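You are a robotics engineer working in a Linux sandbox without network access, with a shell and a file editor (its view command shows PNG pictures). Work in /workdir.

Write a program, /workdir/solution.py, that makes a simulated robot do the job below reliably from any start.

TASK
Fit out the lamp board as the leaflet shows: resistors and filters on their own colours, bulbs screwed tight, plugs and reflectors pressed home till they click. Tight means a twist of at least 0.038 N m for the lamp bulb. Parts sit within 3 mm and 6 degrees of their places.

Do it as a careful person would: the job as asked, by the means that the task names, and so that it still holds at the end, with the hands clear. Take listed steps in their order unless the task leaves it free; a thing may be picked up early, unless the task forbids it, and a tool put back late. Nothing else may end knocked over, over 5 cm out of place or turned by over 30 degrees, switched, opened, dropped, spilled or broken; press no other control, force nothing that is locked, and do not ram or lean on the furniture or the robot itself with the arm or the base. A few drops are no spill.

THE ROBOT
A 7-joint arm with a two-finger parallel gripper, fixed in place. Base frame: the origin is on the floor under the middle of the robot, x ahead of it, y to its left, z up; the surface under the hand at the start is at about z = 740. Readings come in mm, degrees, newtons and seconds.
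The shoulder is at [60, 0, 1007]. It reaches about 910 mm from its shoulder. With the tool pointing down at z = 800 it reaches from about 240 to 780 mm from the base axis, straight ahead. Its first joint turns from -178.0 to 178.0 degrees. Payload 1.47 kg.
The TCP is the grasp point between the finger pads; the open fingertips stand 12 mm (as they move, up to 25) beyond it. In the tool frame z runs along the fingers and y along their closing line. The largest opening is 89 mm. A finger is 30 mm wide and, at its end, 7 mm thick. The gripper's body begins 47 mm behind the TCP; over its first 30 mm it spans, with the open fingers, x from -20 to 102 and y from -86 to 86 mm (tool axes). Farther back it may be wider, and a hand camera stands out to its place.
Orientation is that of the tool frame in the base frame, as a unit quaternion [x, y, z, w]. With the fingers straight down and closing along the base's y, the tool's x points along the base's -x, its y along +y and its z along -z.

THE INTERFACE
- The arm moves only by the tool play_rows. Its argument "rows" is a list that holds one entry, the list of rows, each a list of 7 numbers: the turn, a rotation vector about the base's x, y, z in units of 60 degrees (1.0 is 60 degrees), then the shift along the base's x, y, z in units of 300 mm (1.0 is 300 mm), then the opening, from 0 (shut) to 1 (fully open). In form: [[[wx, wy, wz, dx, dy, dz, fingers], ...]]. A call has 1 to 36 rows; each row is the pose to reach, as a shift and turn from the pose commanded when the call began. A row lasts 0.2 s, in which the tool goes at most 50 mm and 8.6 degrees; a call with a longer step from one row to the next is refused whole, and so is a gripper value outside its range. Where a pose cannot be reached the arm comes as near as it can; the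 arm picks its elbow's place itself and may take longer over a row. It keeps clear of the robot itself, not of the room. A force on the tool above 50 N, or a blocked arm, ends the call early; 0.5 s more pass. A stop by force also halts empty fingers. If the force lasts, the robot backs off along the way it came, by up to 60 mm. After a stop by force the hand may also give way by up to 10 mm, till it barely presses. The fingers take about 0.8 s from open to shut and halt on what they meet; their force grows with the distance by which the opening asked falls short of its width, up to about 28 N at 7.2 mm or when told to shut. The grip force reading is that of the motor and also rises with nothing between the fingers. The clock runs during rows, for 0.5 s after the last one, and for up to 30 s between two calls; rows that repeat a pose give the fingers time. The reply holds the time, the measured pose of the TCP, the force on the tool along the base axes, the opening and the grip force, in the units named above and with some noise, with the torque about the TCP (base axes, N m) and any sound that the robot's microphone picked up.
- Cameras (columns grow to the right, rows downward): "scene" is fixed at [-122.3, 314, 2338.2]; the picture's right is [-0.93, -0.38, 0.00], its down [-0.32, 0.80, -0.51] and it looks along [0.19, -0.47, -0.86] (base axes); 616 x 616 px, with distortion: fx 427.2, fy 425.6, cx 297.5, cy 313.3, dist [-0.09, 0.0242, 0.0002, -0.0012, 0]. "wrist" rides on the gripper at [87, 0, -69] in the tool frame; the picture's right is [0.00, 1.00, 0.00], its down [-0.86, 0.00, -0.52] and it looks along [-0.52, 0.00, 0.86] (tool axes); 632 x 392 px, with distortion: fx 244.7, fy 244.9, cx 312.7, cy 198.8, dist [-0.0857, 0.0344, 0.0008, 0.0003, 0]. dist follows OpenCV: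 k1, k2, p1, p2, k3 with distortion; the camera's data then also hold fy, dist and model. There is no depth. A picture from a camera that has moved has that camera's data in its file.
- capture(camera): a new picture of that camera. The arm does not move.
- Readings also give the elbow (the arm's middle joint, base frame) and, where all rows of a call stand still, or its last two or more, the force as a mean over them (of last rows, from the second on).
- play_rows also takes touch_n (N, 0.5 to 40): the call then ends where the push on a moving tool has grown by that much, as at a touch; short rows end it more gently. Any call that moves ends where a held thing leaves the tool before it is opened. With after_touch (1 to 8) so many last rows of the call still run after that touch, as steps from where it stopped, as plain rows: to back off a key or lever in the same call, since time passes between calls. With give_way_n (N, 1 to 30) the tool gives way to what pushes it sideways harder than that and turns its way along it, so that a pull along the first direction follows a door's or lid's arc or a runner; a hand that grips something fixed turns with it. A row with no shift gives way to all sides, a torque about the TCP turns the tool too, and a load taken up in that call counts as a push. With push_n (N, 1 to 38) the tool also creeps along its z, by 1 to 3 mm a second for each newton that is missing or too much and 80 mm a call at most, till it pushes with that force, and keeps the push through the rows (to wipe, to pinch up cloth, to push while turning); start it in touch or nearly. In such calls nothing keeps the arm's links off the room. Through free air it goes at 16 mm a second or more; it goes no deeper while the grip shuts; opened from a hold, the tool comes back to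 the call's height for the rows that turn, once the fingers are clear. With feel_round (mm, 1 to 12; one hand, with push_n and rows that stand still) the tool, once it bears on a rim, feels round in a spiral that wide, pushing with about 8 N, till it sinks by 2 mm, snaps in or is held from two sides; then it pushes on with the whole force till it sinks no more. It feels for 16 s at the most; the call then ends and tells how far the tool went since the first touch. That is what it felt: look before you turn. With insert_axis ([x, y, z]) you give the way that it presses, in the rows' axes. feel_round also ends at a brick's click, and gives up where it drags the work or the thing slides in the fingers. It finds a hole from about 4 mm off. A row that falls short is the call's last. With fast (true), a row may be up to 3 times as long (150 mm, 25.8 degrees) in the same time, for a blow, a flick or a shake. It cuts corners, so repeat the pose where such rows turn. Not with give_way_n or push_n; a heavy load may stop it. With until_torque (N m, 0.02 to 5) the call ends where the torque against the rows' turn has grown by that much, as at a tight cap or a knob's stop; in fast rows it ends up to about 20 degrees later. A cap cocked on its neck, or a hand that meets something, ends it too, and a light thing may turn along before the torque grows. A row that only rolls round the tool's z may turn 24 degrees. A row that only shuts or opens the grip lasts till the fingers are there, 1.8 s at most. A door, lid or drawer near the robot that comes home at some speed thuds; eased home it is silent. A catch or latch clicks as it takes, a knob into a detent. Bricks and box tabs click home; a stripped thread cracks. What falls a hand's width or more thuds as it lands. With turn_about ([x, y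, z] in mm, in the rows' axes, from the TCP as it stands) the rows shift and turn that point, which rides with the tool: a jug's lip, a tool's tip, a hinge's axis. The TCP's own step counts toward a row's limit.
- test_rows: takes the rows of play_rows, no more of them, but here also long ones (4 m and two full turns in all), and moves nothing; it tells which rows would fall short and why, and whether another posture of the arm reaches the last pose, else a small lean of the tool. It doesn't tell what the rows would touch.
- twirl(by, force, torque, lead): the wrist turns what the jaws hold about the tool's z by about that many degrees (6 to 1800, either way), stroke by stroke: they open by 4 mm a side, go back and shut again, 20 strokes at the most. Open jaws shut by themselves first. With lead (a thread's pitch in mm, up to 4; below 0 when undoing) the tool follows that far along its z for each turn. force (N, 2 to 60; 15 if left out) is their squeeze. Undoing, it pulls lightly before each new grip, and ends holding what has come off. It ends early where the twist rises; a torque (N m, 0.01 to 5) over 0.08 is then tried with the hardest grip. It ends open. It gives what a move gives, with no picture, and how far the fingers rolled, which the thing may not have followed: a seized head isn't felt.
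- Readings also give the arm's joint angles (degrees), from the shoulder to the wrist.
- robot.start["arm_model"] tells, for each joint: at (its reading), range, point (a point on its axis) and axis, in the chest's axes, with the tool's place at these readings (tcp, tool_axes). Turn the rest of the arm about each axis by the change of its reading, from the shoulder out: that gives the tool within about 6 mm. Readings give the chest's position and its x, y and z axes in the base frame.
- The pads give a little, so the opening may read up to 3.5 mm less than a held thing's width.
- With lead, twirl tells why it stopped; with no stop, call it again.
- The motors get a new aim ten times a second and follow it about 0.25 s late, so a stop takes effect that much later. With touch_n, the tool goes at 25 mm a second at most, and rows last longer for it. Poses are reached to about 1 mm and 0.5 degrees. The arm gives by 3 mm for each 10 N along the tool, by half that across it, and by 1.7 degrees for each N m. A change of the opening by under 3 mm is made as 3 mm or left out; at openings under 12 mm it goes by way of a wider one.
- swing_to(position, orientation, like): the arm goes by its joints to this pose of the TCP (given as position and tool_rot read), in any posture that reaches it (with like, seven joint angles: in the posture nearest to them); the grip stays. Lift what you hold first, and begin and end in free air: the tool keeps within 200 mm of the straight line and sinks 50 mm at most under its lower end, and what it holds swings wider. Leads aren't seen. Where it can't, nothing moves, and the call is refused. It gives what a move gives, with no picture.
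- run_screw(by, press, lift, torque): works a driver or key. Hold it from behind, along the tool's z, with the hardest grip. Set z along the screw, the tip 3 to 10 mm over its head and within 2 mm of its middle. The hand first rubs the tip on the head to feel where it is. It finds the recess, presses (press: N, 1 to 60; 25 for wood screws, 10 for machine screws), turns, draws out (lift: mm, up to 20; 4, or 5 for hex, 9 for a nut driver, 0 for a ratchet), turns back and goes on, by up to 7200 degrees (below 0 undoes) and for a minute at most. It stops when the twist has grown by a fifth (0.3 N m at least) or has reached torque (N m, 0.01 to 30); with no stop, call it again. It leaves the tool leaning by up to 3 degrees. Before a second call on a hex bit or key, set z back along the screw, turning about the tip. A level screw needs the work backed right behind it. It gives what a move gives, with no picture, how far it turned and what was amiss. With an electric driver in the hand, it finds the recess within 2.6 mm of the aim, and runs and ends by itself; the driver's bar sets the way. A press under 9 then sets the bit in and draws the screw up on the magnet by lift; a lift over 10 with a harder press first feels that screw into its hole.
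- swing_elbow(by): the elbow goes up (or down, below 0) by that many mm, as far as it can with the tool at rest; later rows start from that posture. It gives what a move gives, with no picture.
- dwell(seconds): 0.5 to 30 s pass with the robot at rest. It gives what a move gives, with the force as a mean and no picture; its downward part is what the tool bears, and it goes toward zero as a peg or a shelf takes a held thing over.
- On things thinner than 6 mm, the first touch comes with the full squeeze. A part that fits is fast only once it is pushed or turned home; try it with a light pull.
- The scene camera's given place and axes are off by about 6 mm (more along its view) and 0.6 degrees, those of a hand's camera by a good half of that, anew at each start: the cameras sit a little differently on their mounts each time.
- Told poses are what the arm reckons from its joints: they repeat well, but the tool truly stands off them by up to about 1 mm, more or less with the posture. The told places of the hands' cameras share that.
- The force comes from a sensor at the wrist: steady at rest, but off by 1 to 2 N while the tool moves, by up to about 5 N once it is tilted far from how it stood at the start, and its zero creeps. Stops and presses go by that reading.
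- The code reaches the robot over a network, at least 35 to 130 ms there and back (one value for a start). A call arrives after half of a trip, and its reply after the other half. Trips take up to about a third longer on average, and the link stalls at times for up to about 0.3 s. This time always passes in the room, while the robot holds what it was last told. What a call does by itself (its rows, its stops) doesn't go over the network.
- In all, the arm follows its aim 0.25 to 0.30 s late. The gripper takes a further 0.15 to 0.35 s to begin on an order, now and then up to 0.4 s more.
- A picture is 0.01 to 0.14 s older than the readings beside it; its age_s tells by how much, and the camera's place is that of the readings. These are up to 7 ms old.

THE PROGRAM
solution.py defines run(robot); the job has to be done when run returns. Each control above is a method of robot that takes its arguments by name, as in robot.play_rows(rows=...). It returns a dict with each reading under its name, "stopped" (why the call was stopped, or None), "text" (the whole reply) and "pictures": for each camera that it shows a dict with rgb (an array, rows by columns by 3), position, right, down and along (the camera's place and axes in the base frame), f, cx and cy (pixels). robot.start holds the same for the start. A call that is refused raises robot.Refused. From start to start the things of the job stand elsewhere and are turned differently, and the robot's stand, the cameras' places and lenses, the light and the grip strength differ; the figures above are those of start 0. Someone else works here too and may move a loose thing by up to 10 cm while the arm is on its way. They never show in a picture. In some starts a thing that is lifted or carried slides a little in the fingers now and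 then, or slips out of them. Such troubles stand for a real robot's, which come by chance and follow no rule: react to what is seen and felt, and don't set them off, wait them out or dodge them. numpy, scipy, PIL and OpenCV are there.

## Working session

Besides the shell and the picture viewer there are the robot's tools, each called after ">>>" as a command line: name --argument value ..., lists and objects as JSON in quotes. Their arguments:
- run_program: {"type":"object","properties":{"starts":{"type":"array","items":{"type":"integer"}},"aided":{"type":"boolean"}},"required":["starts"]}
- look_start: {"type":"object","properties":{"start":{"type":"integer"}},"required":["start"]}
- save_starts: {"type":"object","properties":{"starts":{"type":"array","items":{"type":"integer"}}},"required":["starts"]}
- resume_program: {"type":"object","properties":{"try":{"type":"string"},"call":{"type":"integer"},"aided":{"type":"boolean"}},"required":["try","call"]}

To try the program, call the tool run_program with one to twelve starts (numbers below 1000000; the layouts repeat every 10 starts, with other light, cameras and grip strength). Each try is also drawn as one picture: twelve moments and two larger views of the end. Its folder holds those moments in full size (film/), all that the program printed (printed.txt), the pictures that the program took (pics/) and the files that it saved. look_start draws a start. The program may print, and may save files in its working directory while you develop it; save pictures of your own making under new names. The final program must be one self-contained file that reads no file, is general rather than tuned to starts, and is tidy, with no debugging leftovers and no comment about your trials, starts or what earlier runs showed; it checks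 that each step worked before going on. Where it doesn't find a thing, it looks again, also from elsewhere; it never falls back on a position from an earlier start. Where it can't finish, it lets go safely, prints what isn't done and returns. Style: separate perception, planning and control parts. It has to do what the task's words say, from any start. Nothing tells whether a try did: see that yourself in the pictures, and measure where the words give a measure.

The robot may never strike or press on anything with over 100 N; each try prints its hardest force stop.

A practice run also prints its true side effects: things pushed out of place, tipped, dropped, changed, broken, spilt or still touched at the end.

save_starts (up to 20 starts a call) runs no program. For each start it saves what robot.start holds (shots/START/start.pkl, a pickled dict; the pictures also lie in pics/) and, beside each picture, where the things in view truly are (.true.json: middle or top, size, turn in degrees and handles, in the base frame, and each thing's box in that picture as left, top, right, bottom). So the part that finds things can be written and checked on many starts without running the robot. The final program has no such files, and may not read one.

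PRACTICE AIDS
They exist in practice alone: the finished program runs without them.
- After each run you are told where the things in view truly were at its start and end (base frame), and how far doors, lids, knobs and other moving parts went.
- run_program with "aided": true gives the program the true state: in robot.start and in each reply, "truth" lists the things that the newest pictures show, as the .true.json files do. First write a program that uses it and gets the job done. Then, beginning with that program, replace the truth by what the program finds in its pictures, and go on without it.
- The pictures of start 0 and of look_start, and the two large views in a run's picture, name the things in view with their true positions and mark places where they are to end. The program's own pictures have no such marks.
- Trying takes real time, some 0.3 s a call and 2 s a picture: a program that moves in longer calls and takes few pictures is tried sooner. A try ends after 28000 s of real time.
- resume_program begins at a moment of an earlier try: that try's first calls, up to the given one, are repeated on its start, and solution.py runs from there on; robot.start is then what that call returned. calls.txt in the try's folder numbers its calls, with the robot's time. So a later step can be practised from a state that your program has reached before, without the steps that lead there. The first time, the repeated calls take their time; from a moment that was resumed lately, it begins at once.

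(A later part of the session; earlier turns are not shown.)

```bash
wrap_(Bench,'take_stock',after=lambda b,r:print('stock',now(),f'table {b.scene.table:.1f}',len(b.scene.parts),b.arm.eye.correction[:3,3]))
wrap_(Bench,'views_of',after=lambda b,r,t,*a,**k:t.kind is not BOARD and dump(b,'ex',r,t))
wrap_(Bench,'examine',after=lambda b,r,p:print('ex',now(),p,p.position.round(),f't{p.tilt:.0f} m{p.match:.2f}',terr(p),'' if r else 'GONE',len(b.scene.parts) if len(b.scene.parts)!=15 else ''))
wrap_(Bench,'search',after=lambda b,r,**k:print('SEARCH',now(),len(b.scene.parts),[(str(p),p.position.round()) for p in b.loose][-2:]))
wrap_(Bench,'pick',before=lambda b,p,t:print('  pick',desc(t),end=' '),after=lambda b,r,p,t:print('gap',b.arm.gap))
wrap_(Bench,'push',before=lambda b,s,e:print('  PUSH',s.pose[:3,3],e.pose[:3,3]))
wrap_(Bench,'has_moved',after=lambda b,r,t:(r and print('  MOVED',t,end=' '),b.held and print('  held',terr(b.held.part),end=' ')))
wrap_(Job,'recover',before=lambda j,t:print('  TROUBLE',now(),str(t)[:150]))
def _ins(self,put,goal,fit,f=Bench.insert):
    B['z']=(goal@inverse(self.held.pose))[2,3]+fit.lead
    try: return f(self,put,goal,fit)
    finally: B['z']=None; print()
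Bench.insert=_ins
wrap_(Arm,'feel',after=lambda a,r,*x,**k:B.get('z') and print(f"{a.pose[2,3]-B['z']:.1f}",end=' '))
wrap_(Arm,'press',after=lambda a,r,*x,**k:B.get('z') and print(f"p{a.pose[2,3]-B['z']:.1f}",end=' '))
def _play(self,poses,f=Arm.play,**k):
    s=self.snaps; F=self.force[2]; r=f(self,poses,**k)
    if self.snaps>s: print(f'  snap@{F:.0f}N',end=' ')
    return r
Arm.play=_play
wrap_(Arm,'twirl',after=lambda a,r,*x:print('  twirl',a.reading['fingers rolled'],r,end=''))
wrap_(Job,'touch_top',after=lambda j,r,*x:print(f'  top{j.arm.pose[2,3]-r:.1f}',end=' '))
wrap_(Job,'fit',after=lambda j,r,p,pl,t:print('  DONE',pl.name,now()))
def _mb(self,pose,f=Bench.move_board):
    d=(pose-self.scene.board.pose)[:2,3]
    if np.linalg.norm(d)>1: print('  board',d,end=' ')
    f(self,pose)
Bench.move_board=_mb
_run=run
def run(robot):
    try: _run(robot)
    except Exception: print(traceback.format_exc()[-900:])
    print('END',now(),f'cpu {time.process_time():.0f}')
E
cat > q5.py <<'E'
from q1 import *
exec(open('log.py').read().split('TRUTH=')[0])
for s in STARTS:
    sc=scene(s); pl=Planner(K,sc); steps=leaflet_steps(sc.lanes); out=[]; loose=list(sc.parts)
    sc.parts=[p for p in loose if p.kind in (FILTER,REFLECTOR)]
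    for step in steps:
        for place in step:
            k=place.kind
            if k in (BULB,PLUG):
                p=Thing(k,place.colour,shift(500,200 if k is BULB else -300,748)@turn('x',90)); p.pose=min(pl.lay_bys(p),key=lambda g:g[1])[0]; sc.parts.append(p)
            else: p=[p for p in loose if place.takes(p)][0]; loose.remove(p)
            t=pl.transfer(p,[(sc.board.pose@shift(0,0,FITS[k].rest)@place.pose,0)],[g for g in k.grips if not g.cost])
            p.pose=sc.board.pose@place.pose; st=pl.stance_over(p,k.body[:,2].max(),0,np.zeros(7))
            out.append('NONE' if t is None else f'{t.cost:.1f}:{slean(t.put.pose):.0f}'+('' if st else '!'))
    print(s,' '.join(out),flush=True)
E
python build.py log.py; export OMP_NUM_THREADS=1 OPENBLAS_NUM_THREADS=1; time python q5.py
```

```text
10 4.0:-50 4.1:-50 4.2:-50 0.1:-0 0.1:-0 0.1:0 1.4:-0 1.4:0 1.4:-10 4.3:-55 NONE NONE 5.8:-55 5.2:-55 5.2:55
1 4.1:-50 4.1:-50 4.1:-50 0.1:-0 0.1:-0 0.2:-10 1.4:0 1.4:0 1.4:0 4.2:65 NONE 4.2:65 5.1:-50 5.1:-50 5.1:65
2 4.1:-50 4.1:-50 4.1:-50 0.4:-20 0.1:0 0.2:-10 1.4:0 1.4:-0 1.4:-0 4.2:65 NONE 4.2:65 5.1:65 5.9:60 5.9:60
3 4.1:-50 4.1:-50 4.1:-50 0.1:0 0.2:-10 0.1:0 1.4:-0 1.4:0 1.4:-0 4.2:65 NONE 4.2:65 5.9:60 5.1:-50 5.1:65
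4 4.1:-50 4.1:-50 4.0:-50 0.1:-0 0.1:-0 0.2:-10 1.4:-0 1.4:0 1.4:0 NONE NONE NONE 6.1:55 5.8:-55 6.3:-30
5 4.1:-50 4.1:-50 4.1:-50 0.1:0 0.1:0 0.1:0 1.4:-0 1.4:0 1.4:-0 4.5:-45 NONE 4.1:65 5.2:55 5.1:-50 5.1:-50
6 4.1:-50 4.1:-50 4.1:-50 0.1:0 0.2:-10 0.1:0 1.4:-0 1.4:0 1.4:10 4.2:65 NONE 4.2:65 5.1:-50 5.9:60 5.1:65
7 4.1:-50 4.1:-50 4.1:-50 0.1:0 0.1:-0 0.1:-0 1.4:-0 1.4:0 1.4:-0 NONE NONE 4.5:-55 NONE 5.9:-25 6.3:-30
8 4.1:-50 4.1:-50 4.1:-50 0.1:-0 0.2:-10 0.1:-0 1.4:-10 1.4:0 0.8:-0 4.2:65 NONE 4.2:65 5.1:-50 5.1:-50 5.1:65
9 4.0:-50 4.0:-50 4.0:-50 0.1:-0 0.1:0 0.2:-10 1.4:0 1.4:-0 1.4:-10 4.1:65 NONE 4.2:65 5.2:55 5.3:-50 5.9:60
real	1m38.251s
user	1m30.104s
sys	0m7.161s
```

```bash
cd /workdir; wc -l dev/src/*.py dev/log.py; ls runs
```

```text
   111 dev/src/00_head.py
   173 dev/src/10_kit.py
   150 dev/src/20_view.py
   111 dev/src/22_fit.py
   121 dev/src/24_find.py
   246 dev/src/26_parts.py
    72 dev/src/30_kin.py
    85 dev/src/32_relief.py
   264 dev/src/34_plan.py
   129 dev/src/40_arm.py
   330 dev/src/50_bench.py
   227 dev/src/60_job.py
    77 dev/log.py
  2096 total
002_start1
003_start1
004_start1
005_start1
006_start1
007_start1
008_start1
009_start1
010_start1
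011_start1
012_start0
013_start1
013_start10
013_start2
013_start3
013_start4
013_start5
013_start6
013_start7
013_start8
013_start9
014_start2
014_start3
014_start5
```

```bash
cd /workdir/dev/src; cat 00_head.py 10_kit.py
```

```text
"""Fit out the lamp board in the leaflet's order: bulbs, reflectors, filters, resistors, links.

Parts of this file:
  geometry    frames, and the sizes of the kit and of the hand
  perception  finds the board, the racks, the parts and the clutter in wrist pictures
  planning    arm kinematics, collision checks, grasps and paths
  control     moves, guarded descents, presses
  job         the steps, each with its check and its way to recover

Lengths are in mm, angles in degrees, forces in N. A pose is a 4 x 4 matrix.
"""
import itertools
from dataclasses import dataclass, field
from functools import cached_property, lru_cache

import cv2
import numpy as np
from scipy.spatial import ConvexHull
from scipy.spatial.transform import Rotation


# ======================================================================================
# Geometry
# ======================================================================================

UP = np.array([0.0, 0.0, 1.0])


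def frame(position=(0, 0, 0), rotation=None):
    pose = np.eye(4)
    pose[:3, 3] = position
    if rotation is not None:
        pose[:3, :3] = rotation
    return pose


def shift(x, y, z):
    return frame((x, y, z))


def turn(axis, angle):
    """A turn about the x, y or z axis, as a pose."""
    i, j = {"x": (1, 2), "y": (2, 0), "z": (0, 1)}[axis]
    c, s = np.cos(np.radians(angle)), np.sin(np.radians(angle))
    pose = np.eye(4)
    pose[i, i], pose[i, j], pose[j, i], pose[j, j] = c, -s, s, c
    return pose


def twist(step):
    """The pose of a shift (first three numbers) and a rotation vector (last three)."""
    return frame(step[:3], cv2.Rodrigues(np.radians(np.asarray(step[3:], float)))[0])


def inverse(pose):
    return frame(-pose[:3, :3].T @ pose[:3, 3], pose[:3, :3].T)


def apply(pose, points):
    return np.asarray(points, float) @ pose[:3, :3].T + pose[:3, 3]


def moved(pose, offset):
    """The pose shifted along the base axes."""
    return frame(offset) @ pose


def unit(vectors):
    vectors = np.asarray(vectors, float)
    return vectors / np.maximum(np.linalg.norm(vectors, axis=-1, keepdims=True), 1e-9)


def heading(vector):
    return float(np.degrees(np.arctan2(vector[1], vector[0])))


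def wrap(angle):
    return (angle + 180.0) % 360.0 - 180.0


def turn_between(a, b):
    """The rotation vector, in base axes, that takes pose a's orientation to pose b's."""
    return Rotation.from_matrix(b[:3, :3] @ a[:3, :3].T).as_rotvec(degrees=True)


def distance(a, b):
    return float(np.linalg.norm(a[:3, 3] - b[:3, 3]))


def between(a, b, count):
    """Evenly spaced poses on the straight way from a (left out) to b."""
    offset, rotation = b[:3, 3] - a[:3, 3], np.radians(turn_between(a, b))
    return [frame(a[:3, 3] + offset * k / count,
                  cv2.Rodrigues(rotation * k / count)[0] @ a[:3, :3])
            for k in range(1, count + 1)]


def hand_turn(yaw, lean=0.0):
    """The hand pointing down with its camera towards yaw; a positive lean raises the camera."""
    return turn("z", yaw) @ turn("y", -lean) @ turn("x", 180)


def box_corners(low, high):
    return np.array(list(itertools.product(*zip(low, high))), float)


def finger_reach(gap):
    """How far the fingertips stand beyond the TCP at this opening."""
    return float(np.interp(gap, [0, 8, 16, 24, 34, 40, 50, 70, 89],
                           [24.4, 25.0, 25.2, 25.2, 24.6, 24.2, 23.0, 18.7, 12.1]))



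# ======================================================================================
# Geometry: the kit and the hand
# ======================================================================================

def block(length, width, low, high):
    return box_corners((-length / 2, -width / 2, low), (length / 2, width / 2, high))


def bevelled(corners, bevel):
    """A box about the origin with its edges broken."""
    return np.vstack([corners - bevel * np.sign(corners) * (1 - axis) for axis in np.eye(3)])


def drum(*sections):
    """The corners of a round body on the z axis, from (radius, height) pairs."""
    return np.vstack([circle(radius, 20) + height * UP for radius, height in sections])


def circle(radius, count):
    angles = np.linspace(0, 2 * np.pi, count, endpoint=False)
    return radius * np.c_[np.cos(angles), np.sin(angles), np.zeros(count)]


def ring_marks(centre, radius, count):
    """Marks are rows of a point on a line and the direction across that line."""
    return np.hstack([centre + circle(radius, count), circle(1, count)])


def line_marks(xs, ys, across):
    return np.array([[x, y, 0, *across, 0] for x in xs for y in ys], float)


@dataclass(frozen=True, eq=False)
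class Grip:
    """A way to hold a part."""

    place: np.ndarray       # a frame in the part; the pads close along its x
    face: tuple             # the size along its y and z of what they bear on
    width: float
    least: float            # the width once the part has given way to the pads
    cost: float = 0.0

    @property
    def patch(self):
        """Points on the section half-way between the pads."""
        steps = np.linspace(-0.5, 0.5, 7)
        return np.array([(0, y * self.face[0], z * self.face[1]) for y in steps for z in steps])


@dataclass(frozen=True, eq=False)
class Kind:
    """A kind of thing, made of convex pieces: first its body, then what sticks out of it."""

    name: str
    pieces: list
    rests: list = ()            # (turn about x, turn about y, height) of the ways it can lie
    grips: list = ()
    marks: np.ndarray = None    # lines on it that contrast with their ground
    round: bool = False

    @property
    def body(self):
        return self.pieces[0]

    @cached_property
    def corners(self):
        return np.vstack(self.pieces)

    @cached_property
    def boxes(self):
        """The middles and the half sizes of the boxes round the pieces."""
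        return (np.array([(piece.max(0) + piece.min(0)) / 2 for piece in self.pieces]),
                np.array([np.ptp(piece, axis=0) / 2 for piece in self.pieces]))


LANES = (-75.0, 0.0, 75.0)                      # board x of the three circuits
LAMP_Y, RESISTOR_Y, LINK_Y = 56.0, -18.0, -66.0
RING_RADIUS, HOLDER_HEIGHT, PIN_X = 25.75, 12.0, 9.5
RACK_SEATS = [(x, y) for x in (-60.0, 0.0, 60.0) for y in (-45.0, 45.0)]

# The frames of the board and of the racks lie in the middle of their tops.
BOARD = Kind(
    "board",
    [block(240, 200, -32, 0)] + [drum((11, 0), (11, HOLDER_HEIGHT)) + (x, LAMP_Y, 0) for x in LANES],
    marks=np.vstack(
        [ring_marks((x, LAMP_Y, 0), RING_RADIUS, 12) for x in LANES]
        + [line_marks(LANES, (22, 14, 6, -38, -45, -85), (1, 0))]
        + [line_marks((x - 13, x + 13), (-6, -17, -29), (1, 0)) for x in LANES]
        + [line_marks((-92, -60, -45, -30, -15, 15, 30, 45, 60, 92), (-92, 92), (0, 1))]))
PLUG_RACK = Kind(
    "plug rack", [block(180, 190, -22, 0)],
    marks=np.vstack([line_marks([x], (y - PIN_X, y + PIN_X), across)
                     for x, y in RACK_SEATS for across in ((1, 0), (0, 1))]))
BULB_RACK = Kind("bulb rack", [block(220, 240, -19, 0)])
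# The leaflet leans back along x from its foot; it is modelled as a flight of steps.
LEAFLET = Kind("leaflet", [box_corners((x, -225, 0), (195, 225, 22.5 + 2 * x)) for x in range(0, 122, 11)])

# A part's frame lies in the middle of its body; its z points up once it is fitted.
PLUG = Kind("plug",
            [bevelled(block(34, 16, -12.3, 12.3), 1.0)]
            + [drum((1.9, -25.3), (1.9, -12.3)) + (x, 0, 0) for x in (-PIN_X, PIN_X)],
            rests=[(90, 0, 8.0), (0, 0, 12.3), (0, 90, 17.0)],
            grips=[Grip(frame(), (13, 21), 34, 34), Grip(turn("z", 90), (30, 21), 16, 16),
                   Grip(shift(0, 0, -6.5) @ turn("y", 90), (6, 24), 38, 34, cost=1.5)])
BULB = Kind("bulb",
            [drum((8, -14.1), (8, 7.5), (6.3, 11.5), (3, 14.1)), drum((4.8, -24.1), (4.8, -14.1))],
            rests=[(90, 0, 8.0), (0, 0, 14.1)], round=True,
            grips=[Grip(shift(0, 0, -3.3), (5, 21), 16, 16),
                   Grip(shift(0, 0, -5) @ turn("y", 90), (7, 7), 38, 16, cost=1.5)])
FILTER = Kind("filter", [drum((21.5, -8), (22, 4), (18.5, 7.5)), drum((18, -13.5), (18, -8))],
              rests=[(0, 0, 13.5), (180, 0, 7.5), (90, 0, 22.0)], round=True,
              grips=[Grip(shift(0, 0, -2), (12, 12), 44, 44)])
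REFLECTOR = Kind("reflector", [drum((18.5, -26), (22, 26))], rests=[(0, 0, 26.0)],
                 grips=[Grip(shift(0, 0, 15), (12, 22), 44, 44)],
                 marks=ring_marks((0, 0, 26), 21, 24), round=True)

COLOURS = ("red", "green", "blue")


def is_printed(points):
    """Which points of the board's top, in its frame, are on or close by its lines and holders."""
    x, y = np.abs(points[..., :1] - LANES).min(-1), points[..., 1]
    radius = np.hypot(x, y - LAMP_Y)
    return ((radius < 15) | (np.abs(radius - RING_RADIUS) < 3.5) | (x < 3.5) | (np.abs(np.abs(y) - 92) < 3)
            | (np.abs(x - 13) < 3.5) & (np.abs(y - RESISTOR_Y) < 18))


@dataclass(eq=False)
class Thing:
    kind: Kind
    colour: str
    pose: np.ndarray
    match: float = 1.0      # how well the pictures bear out the pose, 0 to 1

    def __str__(self):
        return f"{self.colour} {self.kind.name}"

    @property
    def position(self):
        return self.pose[:3, 3]

    @property
    def tilt(self):
        return float(np.degrees(np.arccos(np.clip(self.pose[2, 2], -1, 1))))

    def at(self, pose, match=1.0):
        return Thing(self.kind, self.colour, pose, match)


PAD_HALF_WIDTH = 15.0
CAMERA_MOUNT = frame((87, 0, -69), np.array([[0, 1, 0], [-0.856, 0, -0.517], [-0.517, 0, 0.856]]).T)


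def finger_pieces(gap):
    """The two fingers with their knuckles, as convex pieces in the tool frame."""
    inner, tip, outer = gap / 2, finger_reach(gap), 55 + 0.36 * gap
    outlines = [
        (PAD_HALF_WIDTH, [(inner, tip), (inner + 7, tip), (inner + 7, tip - 39), (inner, tip - 39)]),
        (8, [(inner + 7, tip - 15), (inner + 13, tip - 19), (inner + 13, tip - 39), (inner + 7, tip - 39)]),
        (17, [(inner + 1, tip - 38), (inner + 18, tip - 38), (outer, -37), (outer, -60), (inner + 1, -60)]),
    ]
    return [np.array([(x, side * y, z) for x in (-half, half) for y, z in outline])
            for half, outline in outlines for side in (-1, 1)]


def hand_pieces(gap):
    """The whole hand: fingers, palm, camera and the body up to the wrist."""
    outer = 55 + 0.36 * gap
    return finger_pieces(gap) + [box_corners((-21, -outer, -85), (21, outer, -46)),
                                 box_corners((20, -24, -115), (104, 24, -71)),
                                 drum((42, -72), (57, -86), (57, -260))]
```

```bash
cd /workdir/dev/src; cat 40_arm.py 60_job.py; cat ../log.py
```

```text
# ======================================================================================
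# Control
# ======================================================================================

class Trouble(Exception):
    """A step has not gone as planned."""


class Arm:
    """The robot's controls, in poses."""

    WIDEST = 89.0
    STIFFNESS = 1.6         # N for each mm that a blocked tool is told to go down

    def __init__(self, robot):
        self.robot, self.reading = robot, robot.start
        self.kinematics, self.eye = Kinematics(robot.start), Eye()
        self.opening = robot.start["finger_gap"]
        self.snaps = 0          # how many have been heard

    @property
    def pose(self):
        return frame(self.reading["position"], Rotation.from_quat(self.reading["tool_rot"]).as_matrix())

    @property
    def stance(self):
        return Stance(self.pose, np.array(self.reading["joint angles"], float), self.gap)

    @property
    def gap(self):
        return float(self.reading["finger_gap"])

    @property
    def force(self):
        return np.array(self.reading.get("mean force", self.reading["contact_force"]), float)

    def look(self):
        return View(self.robot.capture(camera="wrist")["pictures"]["wrist"], self.gap, self.eye)

    def swing(self, stance):
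        """Goes by the joints; for high and free air only."""
        self.reading = self.robot.swing_to(position=stance.pose[:3, 3].tolist(),
                                           orientation=Rotation.from_matrix(stance.pose[:3, :3]).as_quat().tolist(),
                                           like=stance.joints.tolist())

    def play(self, poses, **options):
        """Plays one row for each pose, and tells why that ended early, if it did."""
        start, fingers = self.pose, float(np.clip(self.opening / self.WIDEST, 0, 1))
        rows = [[*(turn_between(start, pose) / 60).tolist(), *((pose - start)[:3, 3] / 300).tolist(), fingers]
                for pose in poses]
        self.reading = self.robot.play_rows(rows=[rows], **options)
        self.snaps += any(sound in str(self.reading.get("heard")) for sound in ("snap", "click"))
        return self.reading["stopped"]

    def rows(self, waypoints, stride):
        """Poses through the waypoints, no further apart than a row may go."""
        poses = [self.pose]
        for waypoint in waypoints:
            steps = max(distance(poses[-1], waypoint) / stride, np.linalg.norm(turn_between(poses[-1], waypoint)) / 7.5)
            poses += between(poses[-1], waypoint, int(steps) + 1)
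        return poses[1:]

    def follow(self, waypoints):
        """Goes through the waypoints in free air."""
        poses = self.rows(waypoints, 35.0)
        while poses:
            turns = np.array([np.linalg.norm(turn_between(self.pose, pose)) for pose in poses[:30]])
            count = int(np.cumprod(turns < 160).sum())
            stopped = self.play(self.rows(poses[:count], 42.0)[:36])
            if stopped:
                raise Trouble(stopped)
            poses = poses[count:]

    def settle(self, pose, within=0.4):
        """Goes to a pose close by as exactly as the arm can."""
        for _ in range(3):
            if distance(self.pose, pose) < within and np.linalg.norm(turn_between(self.pose, pose)) < 0.4:
                break
            self.follow([pose, pose])

    def rise(self, height):
        self.follow([moved(self.pose, height * UP)])

    def feel(self, pose, gentle=8.0, touch=3.0):
        """Goes straight towards a pose, the last stretch slowly, and tells whether it touched on the way."""
        length = distance(self.pose, pose)
        slow = moved(pose, (self.pose - pose)[:3, 3] * min(gentle / max(length, 0.1), 1))
        poses = self.rows([slow], max(5.0, length / 12)) + between(slow, pose, int(min(gentle, length, 28) / 1.3) + 1)
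        stopped = self.play(poses, touch_n=touch)
        if stopped and "as much as was asked" not in stopped:
            raise Trouble(stopped)
        return bool(stopped)

    def open(self, gap):
        """Sets the opening of the fingers and waits for them."""
        if abs(gap - self.opening) > 0.5:
            self.opening = min(gap, self.WIDEST)
            self.play([self.pose] * 3)

    def press(self, most, lowest):
        """Presses down from a touch till something snaps, the push is at its most or the TCP at its lowest.

        The arm would bow outwards under the load, so each step gives way to the sideways force.
        It stops where the tool wanders, as it does on a thing that it is about to slide off.
        """
        self.play([self.pose] * 3)
        start, rest, snaps, total = self.pose, self.force, self.snaps, np.zeros(3)
        outwards = unit(start[:3, 3] * (1, 1, 0))
        for _ in range(24):
            push, wander = self.force - rest, np.linalg.norm((self.pose - start)[:2, 3])
            if self.snaps > snaps or push[2] > most - 0.5 or self.pose[2, 3] < lowest or wander > 2.5:
                break
            depth = min(np.clip(most / 8, 1.0, 3.0), (most + 1 - push[2]) / self.STIFFNESS)
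            step = 0.35 * push * (1, 1, 0) - depth * (UP + 0.25 * outwards * (push[2] > 2))
            total += step
            if self.play(between(self.pose, moved(self.pose, step), 2) + [moved(self.pose, step)] * 2):
                return
        if np.any(total):
            self.play(between(self.pose, moved(self.pose, (self.pose - start)[:3, 3] - total), 3))

    def twirl(self, torque, lead):
        """Screws in what stands between the fingers, and tells whether it came tight."""
        self.reading = self.robot.twirl(by=720, force=15, torque=torque, lead=lead)
        self.opening = self.gap
        if self.reading["stopped"] and "rose to the torque" not in self.reading["stopped"]:
            raise Trouble(self.reading["stopped"])
        return bool(self.reading["stopped"])


# ======================================================================================
# The job: its steps
# ======================================================================================

TIGHT, THREAD_PITCH = 0.06, 1.8     # N m, with a margin over what the task asks; mm a turn
HARDEST_PRESS = 42.0
TRIES = 10                          # moves that one step may spend for each of its places


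@dataclass(eq=False)
class Place:
    """Where on the board a part belongs."""

    name: str
    kind: Kind
    colour: str
    pose: np.ndarray        # the part's, in the board's frame
    under: "Place" = None   # what has to be fitted before it can be
    part: Thing = None      # the part that is home in it

    def takes(self, part):
        return part.kind is self.kind and part.colour == self.colour


def leaflet_steps(lanes):
    """The places of each of the leaflet's steps."""
    steps = [[], [], [], [], []]
    for x, lane in zip(LANES, lanes):
        bulb = Place(f"bulb of the {lane} lamp", BULB, "white", shift(x, LAMP_Y, 26))
        reflector = Place(f"reflector of the {lane} lamp", REFLECTOR, "white", shift(x, LAMP_Y, 26), bulb)
        places = (bulb, reflector, Place(f"{lane} filter", FILTER, lane, shift(x, LAMP_Y, 60), reflector),
                  Place(f"{lane} resistor", PLUG, lane, shift(x, RESISTOR_Y, 12.3) @ turn("z", 90)),
                  Place(f"link of the {lane} lamp", PLUG, "black", shift(x, LINK_Y, 12.3) @ turn("z", 90)))
        for step, place in zip(steps, places):
            step.append(place)
    return steps


class Job:
    def __init__(self, bench):
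        self.bench, self.arm, self.scene, self.planner = bench, bench.arm, bench.scene, bench.planner
        self.steps = leaflet_steps(self.scene.lanes)
        self.setbacks = {}      # for each loose part, how often it has not come on

    def work(self):
        for _ in range(2):
            for step in self.steps:
                self.do_step(step)
            self.inspect()

    def do_step(self, step):
        searches = 0
        for _ in range(TRIES * len(step)):
            places = [place for place in step if not place.part and (not place.under or place.under.part)]
            parts = [part for part in self.bench.loose if any(place.takes(part) for place in places)]
            if not places or (not parts and searches == 3):
                return
            try:
                if parts:
                    part = min(parts, key=self.awkwardness)
                    self.advance(part, [place for place in places if place.takes(part)])
                else:
                    searches += 1
                    self.bench.search(is_thorough=searches > 1)
            except Trouble as trouble:
                self.recover(trouble)

    def recover(self, trouble):
        for _ in range(3):
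            try:
                return self.bench.recover()
            except Trouble as more:
                trouble = more
        raise trouble

    def awkwardness(self, part):
        """Near and free parts go first, as taking them makes room for the others."""
        crowd = sum(distance(other.pose, part.pose) < 60 for other in self.bench.loose)
        return np.linalg.norm(part.position[:2]) + 40 * crowd + 150 * self.setbacks.get(part, 0)

    def advance(self, part, places):
        """Makes the one move that brings a part nearest to being fitted."""
        bench, planner = self.bench, self.planner
        self.setbacks[part] = self.setbacks.get(part, 0) + 1
        if not bench.board_is_known:
            bench.locate_board()
        if not bench.examine(part):
            return
        fit, grips = FITS[part.kind], [grip for grip in part.kind.grips if not grip.cost]
        goals = [(self.scene.board.pose @ shift(0, 0, fit.rest) @ place.pose, 0.0) for place in places]
        is_in_open = part.position[0] < 420
        transfer = (part.tilt < 1 or part.match > 0.5 or is_in_open) and planner.transfer(
            part, goals, grips, dearest=12.0 if is_in_open or part.tilt < 1 else 6.0)
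        if transfer:
            place = places[int(np.argmin([distance(goal, transfer.goal) for goal, _ in goals]))]
            bench.pick(part, transfer)
            return self.fit(part, place, transfer)
        if part.kind is PLUG and is_in_open and part.tilt > 1:
            seats = [(moved(seat, fit.rest * UP), 0.0) for seat in self.scene.seats()
                     if all(distance(seat, other.pose) > 25 for other in self.scene.parts)]
            transfer = planner.transfer(part, seats, grips)
        if transfer:
            bench.pick(part, transfer)
            bench.insert(transfer.put, transfer.goal, fit)
        else:
            self.fetch(part)
        self.setbacks[part] -= 1

    def fetch(self, part):
        """Brings a part into the open, or else makes room round it."""
        bench, planner = self.bench, self.planner
        transfer = planner.fetch(part, dearest=11.0)
        neighbours = sorted((other for other in bench.loose if distance(other.pose, part.pose) < 120),
                            key=lambda other: distance(other.pose, part.pose))
        for other in neighbours[1:] if not transfer else ():
            if planner.fetch(part, dearest=11.0, ignored=[other]) and planner.fetch(other, dearest=11.0):
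                transfer = bench.examine(other) and planner.fetch(other)
                part = other
                break
        if transfer:
            bench.pick(part, transfer)
            return bench.set_down(transfer.put, transfer.goal)
        cost, start, end = min((planner.push(other) for other in neighbours
                                if other.kind in (PLUG, BULB) and distance(other.pose, part.pose) < 50 or other is part),
                               key=lambda push: push[0])
        if not np.isfinite(cost):
            raise Trouble(f"the {part} cannot be reached")
        bench.push(start, end)
        part.pose = moved(part.pose, (end.pose - start.pose)[:3, 3])

    # ---- fastening ----

    def fit(self, part, place, transfer):
        """Puts the held part into its place and makes it fast."""
        bench, snaps = self.bench, self.arm.snaps
        bench.insert(transfer.put, transfer.goal, FITS[part.kind])
        bench.fitted[part] = inverse(self.scene.board.pose) @ part.pose
        try:
            self.arm.open(self.arm.WIDEST)
            bench.locate_board()
            if part.kind is BULB:
                self.screw(part, place)
            elif part.kind is FILTER:
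                self.seat(part, place)
            elif self.arm.snaps == snaps:
                self.press_home(part, place)
        except Trouble:
            del bench.fitted[part]
            raise
        bench.fitted[part], place.part = place.pose, part
        bench.move_board(self.scene.board.pose)

    def reach_over(self, part, tip_height, gap):
        """Brings the fingers over a fitted part, and gives the tool's pose with their tips at that height."""
        stance = self.planner.stance_over(part, tip_height, gap, self.arm.stance.joints)
        if not stance:
            raise Trouble(f"there is no room over the {part}")
        self.arm.open(gap)
        self.bench.travel(stance, lift=30)
        self.arm.settle(moved(stance.pose, 30 * UP))
        return stance.pose

    def touch_top(self, part, place, gap):
        """Sets the fingertips on a part, and gives the height that the TCP would have if it were home."""
        pose = self.reach_over(part, part.kind.body[:, 2].max(), gap)
        home = pose[2, 3] + (self.scene.board.pose @ place.pose - part.pose)[2, 3]
        if not self.arm.feel(moved(pose, (home - 2.5 - pose[2, 3]) * UP), gentle=pose[2, 3] - home + 8):
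            raise Trouble(f"the {part} does not stand in its place")
        return home

    def screw(self, part, place):
        for _ in range(2):
            if self.arm.feel(self.reach_over(part, -5.0, 28)):
                raise Trouble("the fingers met the bulb")
            is_tight = any(self.arm.twirl(TIGHT, THREAD_PITCH) for _ in range(3))
            self.arm.open(30)
            self.arm.rise(HOVER)
            home = self.touch_top(part, place, 0)
            excess = self.arm.pose[2, 3] - home
            self.arm.rise(HOVER)
            self.bench.board_is_known = False
            if is_tight and excess < 2:
                return
        raise Trouble("the bulb did not screw home")

    def seat(self, part, place):
        home = self.touch_top(part, place, 0)
        if self.arm.pose[2, 3] > home + 1.5:
            self.arm.press(6.0, home + 0.5)
        if self.arm.pose[2, 3] > home + 2:
            raise Trouble(f"the {part} does not sit on its reflector")
        self.arm.rise(HOVER)

    def press_home(self, part, place):
        arm, snaps = self.arm, self.arm.snaps
        for _ in range(2):
            home = self.touch_top(part, place, 24 if part.kind is REFLECTOR else 0)
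            if abs(arm.pose[2, 3] - home - (part.pose - self.scene.board.pose @ place.pose)[2, 3]) > 5:
                raise Trouble(f"the {part} does not stand in its place")
            arm.press(HARDEST_PRESS, home - 1.5)
            arm.rise(HOVER)
            if arm.snaps > snaps:
                return
            self.bench.locate_board()
        raise Trouble(f"the {part} did not click home")

    # ---- checking ----

    def inspect(self):
        """Looks the board over, and reopens each place whose part is not seen in it."""

    def undone(self):
        return [place.name for step in self.steps for place in step if not place.part]


def run(robot):
    bench = Bench(Arm(robot))
    bench.take_stock()
    job = Job(bench)
    try:
        job.work()
    finally:
        bench.arm.rise(60)
        if job.undone():
            print("Not done:", ", ".join(job.undone()))


np.set_printoptions(precision=1, suppress=True, linewidth=220)
import time, traceback
def slean(T): return np.degrees(np.arcsin(T[2,0]))
def desc(t): return 'None' if t is None else f"c{t.cost:.1f} w{t.grip.width}{'s' if t.grip.cost>3 else ''} L{slean(t.pick.pose):.0f}>{slean(t.put.pose):.0f} p{(t.pick.gap-t.grip.width)/2:.0f}/{(t.put.gap-t.grip.width)/2:.0f} to{t.goal[:3,3].round()}"
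TRUTH={}
def _look(self):
    o=self.robot.capture(camera='wrist'); TRUTH['now']=o.get('truth',[])
    return View(o['pictures']['wrist'],self.gap,self.eye)
Arm.look=_look
def truth_near(p,name='',r=45):
    return [(t['name'],t['centre'],t['yaw'],t.get('tilt')) for t in TRUTH.get('now',[]) if name in t['name'] and np.linalg.norm(np.array(t['centre'])[:2]-p[:2])<r]
import pickle
B={}
def now(): return f"[{B['arm'].reading['time']:.0f}s #{B['n']}]"
def wrap_(cls,name,before=None,after=None):
    f=getattr(cls,name)
    def g(self,*a,**k):
        if before: before(self,*a,**k)
        r=f(self,*a,**k)
        if after: after(self,r,*a,**k)
        return r
    setattr(cls,name,g)
class Counter:
    def __init__(s,r): s._r=r; s.start=r.start; s.Refused=r.Refused; B['n']=0
    def __getattr__(s,n):
        def f(**k):
            B['n']+=1; o=getattr(s._r,n)(**k)
            if o.get('heard') and o['heard']!='snap': print('   HEARD',o['heard'],now())
            if o.get('stopped') and 'as much as' not in o['stopped'] and 'torque asked' not in o['stopped']: print('   STOP',n,o['stopped'][:200],now(),o['position'],o['joint angles'])
            return o
        return f
def _init(self,robot,f=Arm.__init__): f(self,Counter(robot)); B['arm']=self
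Arm.__init__=_init
TN={BULB:'bulb',PLUG:'plug',FILTER:'filter',REFLECTOR:'reflector'}
def terr(p):
    c=apply(p.pose,(p.kind.corners.min(0)+p.kind.corners.max(0))/2); ts=[t for t in TRUTH.get('now',[]) if TN[p.kind] in t['name'] and 'rack' not in t['name']]
    if not ts: return ''
    t=min(ts,key=lambda t:np.linalg.norm(c-t['centre'])); return f"true{np.array(t['centre'])-c} t{t.get('tilt')}"
ser=lambda t:(t.kind.name,t.colour,t.pose.copy(),t.match)
def dump(b,tag,views,part=None):
    sc=b.scene
    pickle.dump(dict(views=[(cv2.imencode('.png',v.rgb)[1],v.told,v.gap,v.focal,v.centre,v.distortion) for v in views],eye=(b.arm.eye.correction,b.arm.eye.white),table=sc.table,lanes=sc.lanes,fur=[ser(t) for t in sc.furniture+[sc.leaflet]],votes=sc.votes.astype(np.int16),parts=[ser(t) for t in sc.parts],part=sc.parts.index(part) if part in sc.parts else None,truth=TRUTH.get('now')),open(f"d{B['n']:04d}_{tag}.pkl",'wb'))
wrap_(Bench,'take_stock',after=lambda b,r:print('stock',now(),f'table {b.scene.table:.1f}',len(b.scene.parts),b.arm.eye.correction[:3,3]))
wrap_(Bench,'views_of',after=lambda b,r,t,*a,**k:t.kind is not BOARD and dump(b,'ex',r,t))
wrap_(Bench,'examine',after=lambda b,r,p:print('ex',now(),p,p.position.round(),f't{p.tilt:.0f} m{p.match:.2f}',terr(p),'' if r else 'GONE',len(b.scene.parts) if len(b.scene.parts)!=15 else ''))
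wrap_(Bench,'search',after=lambda b,r,**k:print('SEARCH',now(),len(b.scene.parts),[(str(p),p.position.round()) for p in b.loose][-2:]))
wrap_(Bench,'pick',before=lambda b,p,t:print('  pick',desc(t),end=' '),after=lambda b,r,p,t:print('gap',b.arm.gap))
wrap_(Bench,'push',before=lambda b,s,e:print('  PUSH',s.pose[:3,3],e.pose[:3,3]))
wrap_(Bench,'has_moved',after=lambda b,r,t:(r and print('  MOVED',t,end=' '),b.held and print('  held',terr(b.held.part),end=' ')))
wrap_(Job,'recover',before=lambda j,t:print('  TROUBLE',now(),str(t)[:150]))
def _ins(self,put,goal,fit,f=Bench.insert):
    B['z']=(goal@inverse(self.held.pose))[2,3]+fit.lead
    try: return f(self,put,goal,fit)
    finally: B['z']=None; print()
Bench.insert=_ins
wrap_(Arm,'feel',after=lambda a,r,*x,**k:B.get('z') and print(f"{a.pose[2,3]-B['z']:.1f}",end=' '))
wrap_(Arm,'press',after=lambda a,r,*x,**k:B.get('z') and print(f"p{a.pose[2,3]-B['z']:.1f}",end=' '))
def _play(self,poses,f=Arm.play,**k):
    s=self.snaps; F=self.force[2]; r=f(self,poses,**k)
    if self.snaps>s: print(f'  snap@{F:.0f}N',end=' ')
    return r
Arm.play=_play
wrap_(Arm,'twirl',after=lambda a,r,*x:print('  twirl',a.reading['fingers rolled'],r,end=''))
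wrap_(Job,'touch_top',after=lambda j,r,*x:print(f'  top{j.arm.pose[2,3]-r:.1f}',end=' '))
wrap_(Job,'fit',after=lambda j,r,p,pl,t:print('  DONE',pl.name,now()))
def _mb(self,pose,f=Bench.move_board):
    d=(pose-self.scene.board.pose)[:2,3]
    if np.linalg.norm(d)>1: print('  board',d,end=' ')
    f(self,pose)
Bench.move_board=_mb
_run=run
def run(robot):
    try: _run(robot)
    except Exception: print(traceback.format_exc()[-900:])
    print('END',now(),f'cpu {time.process_time():.0f}')
```

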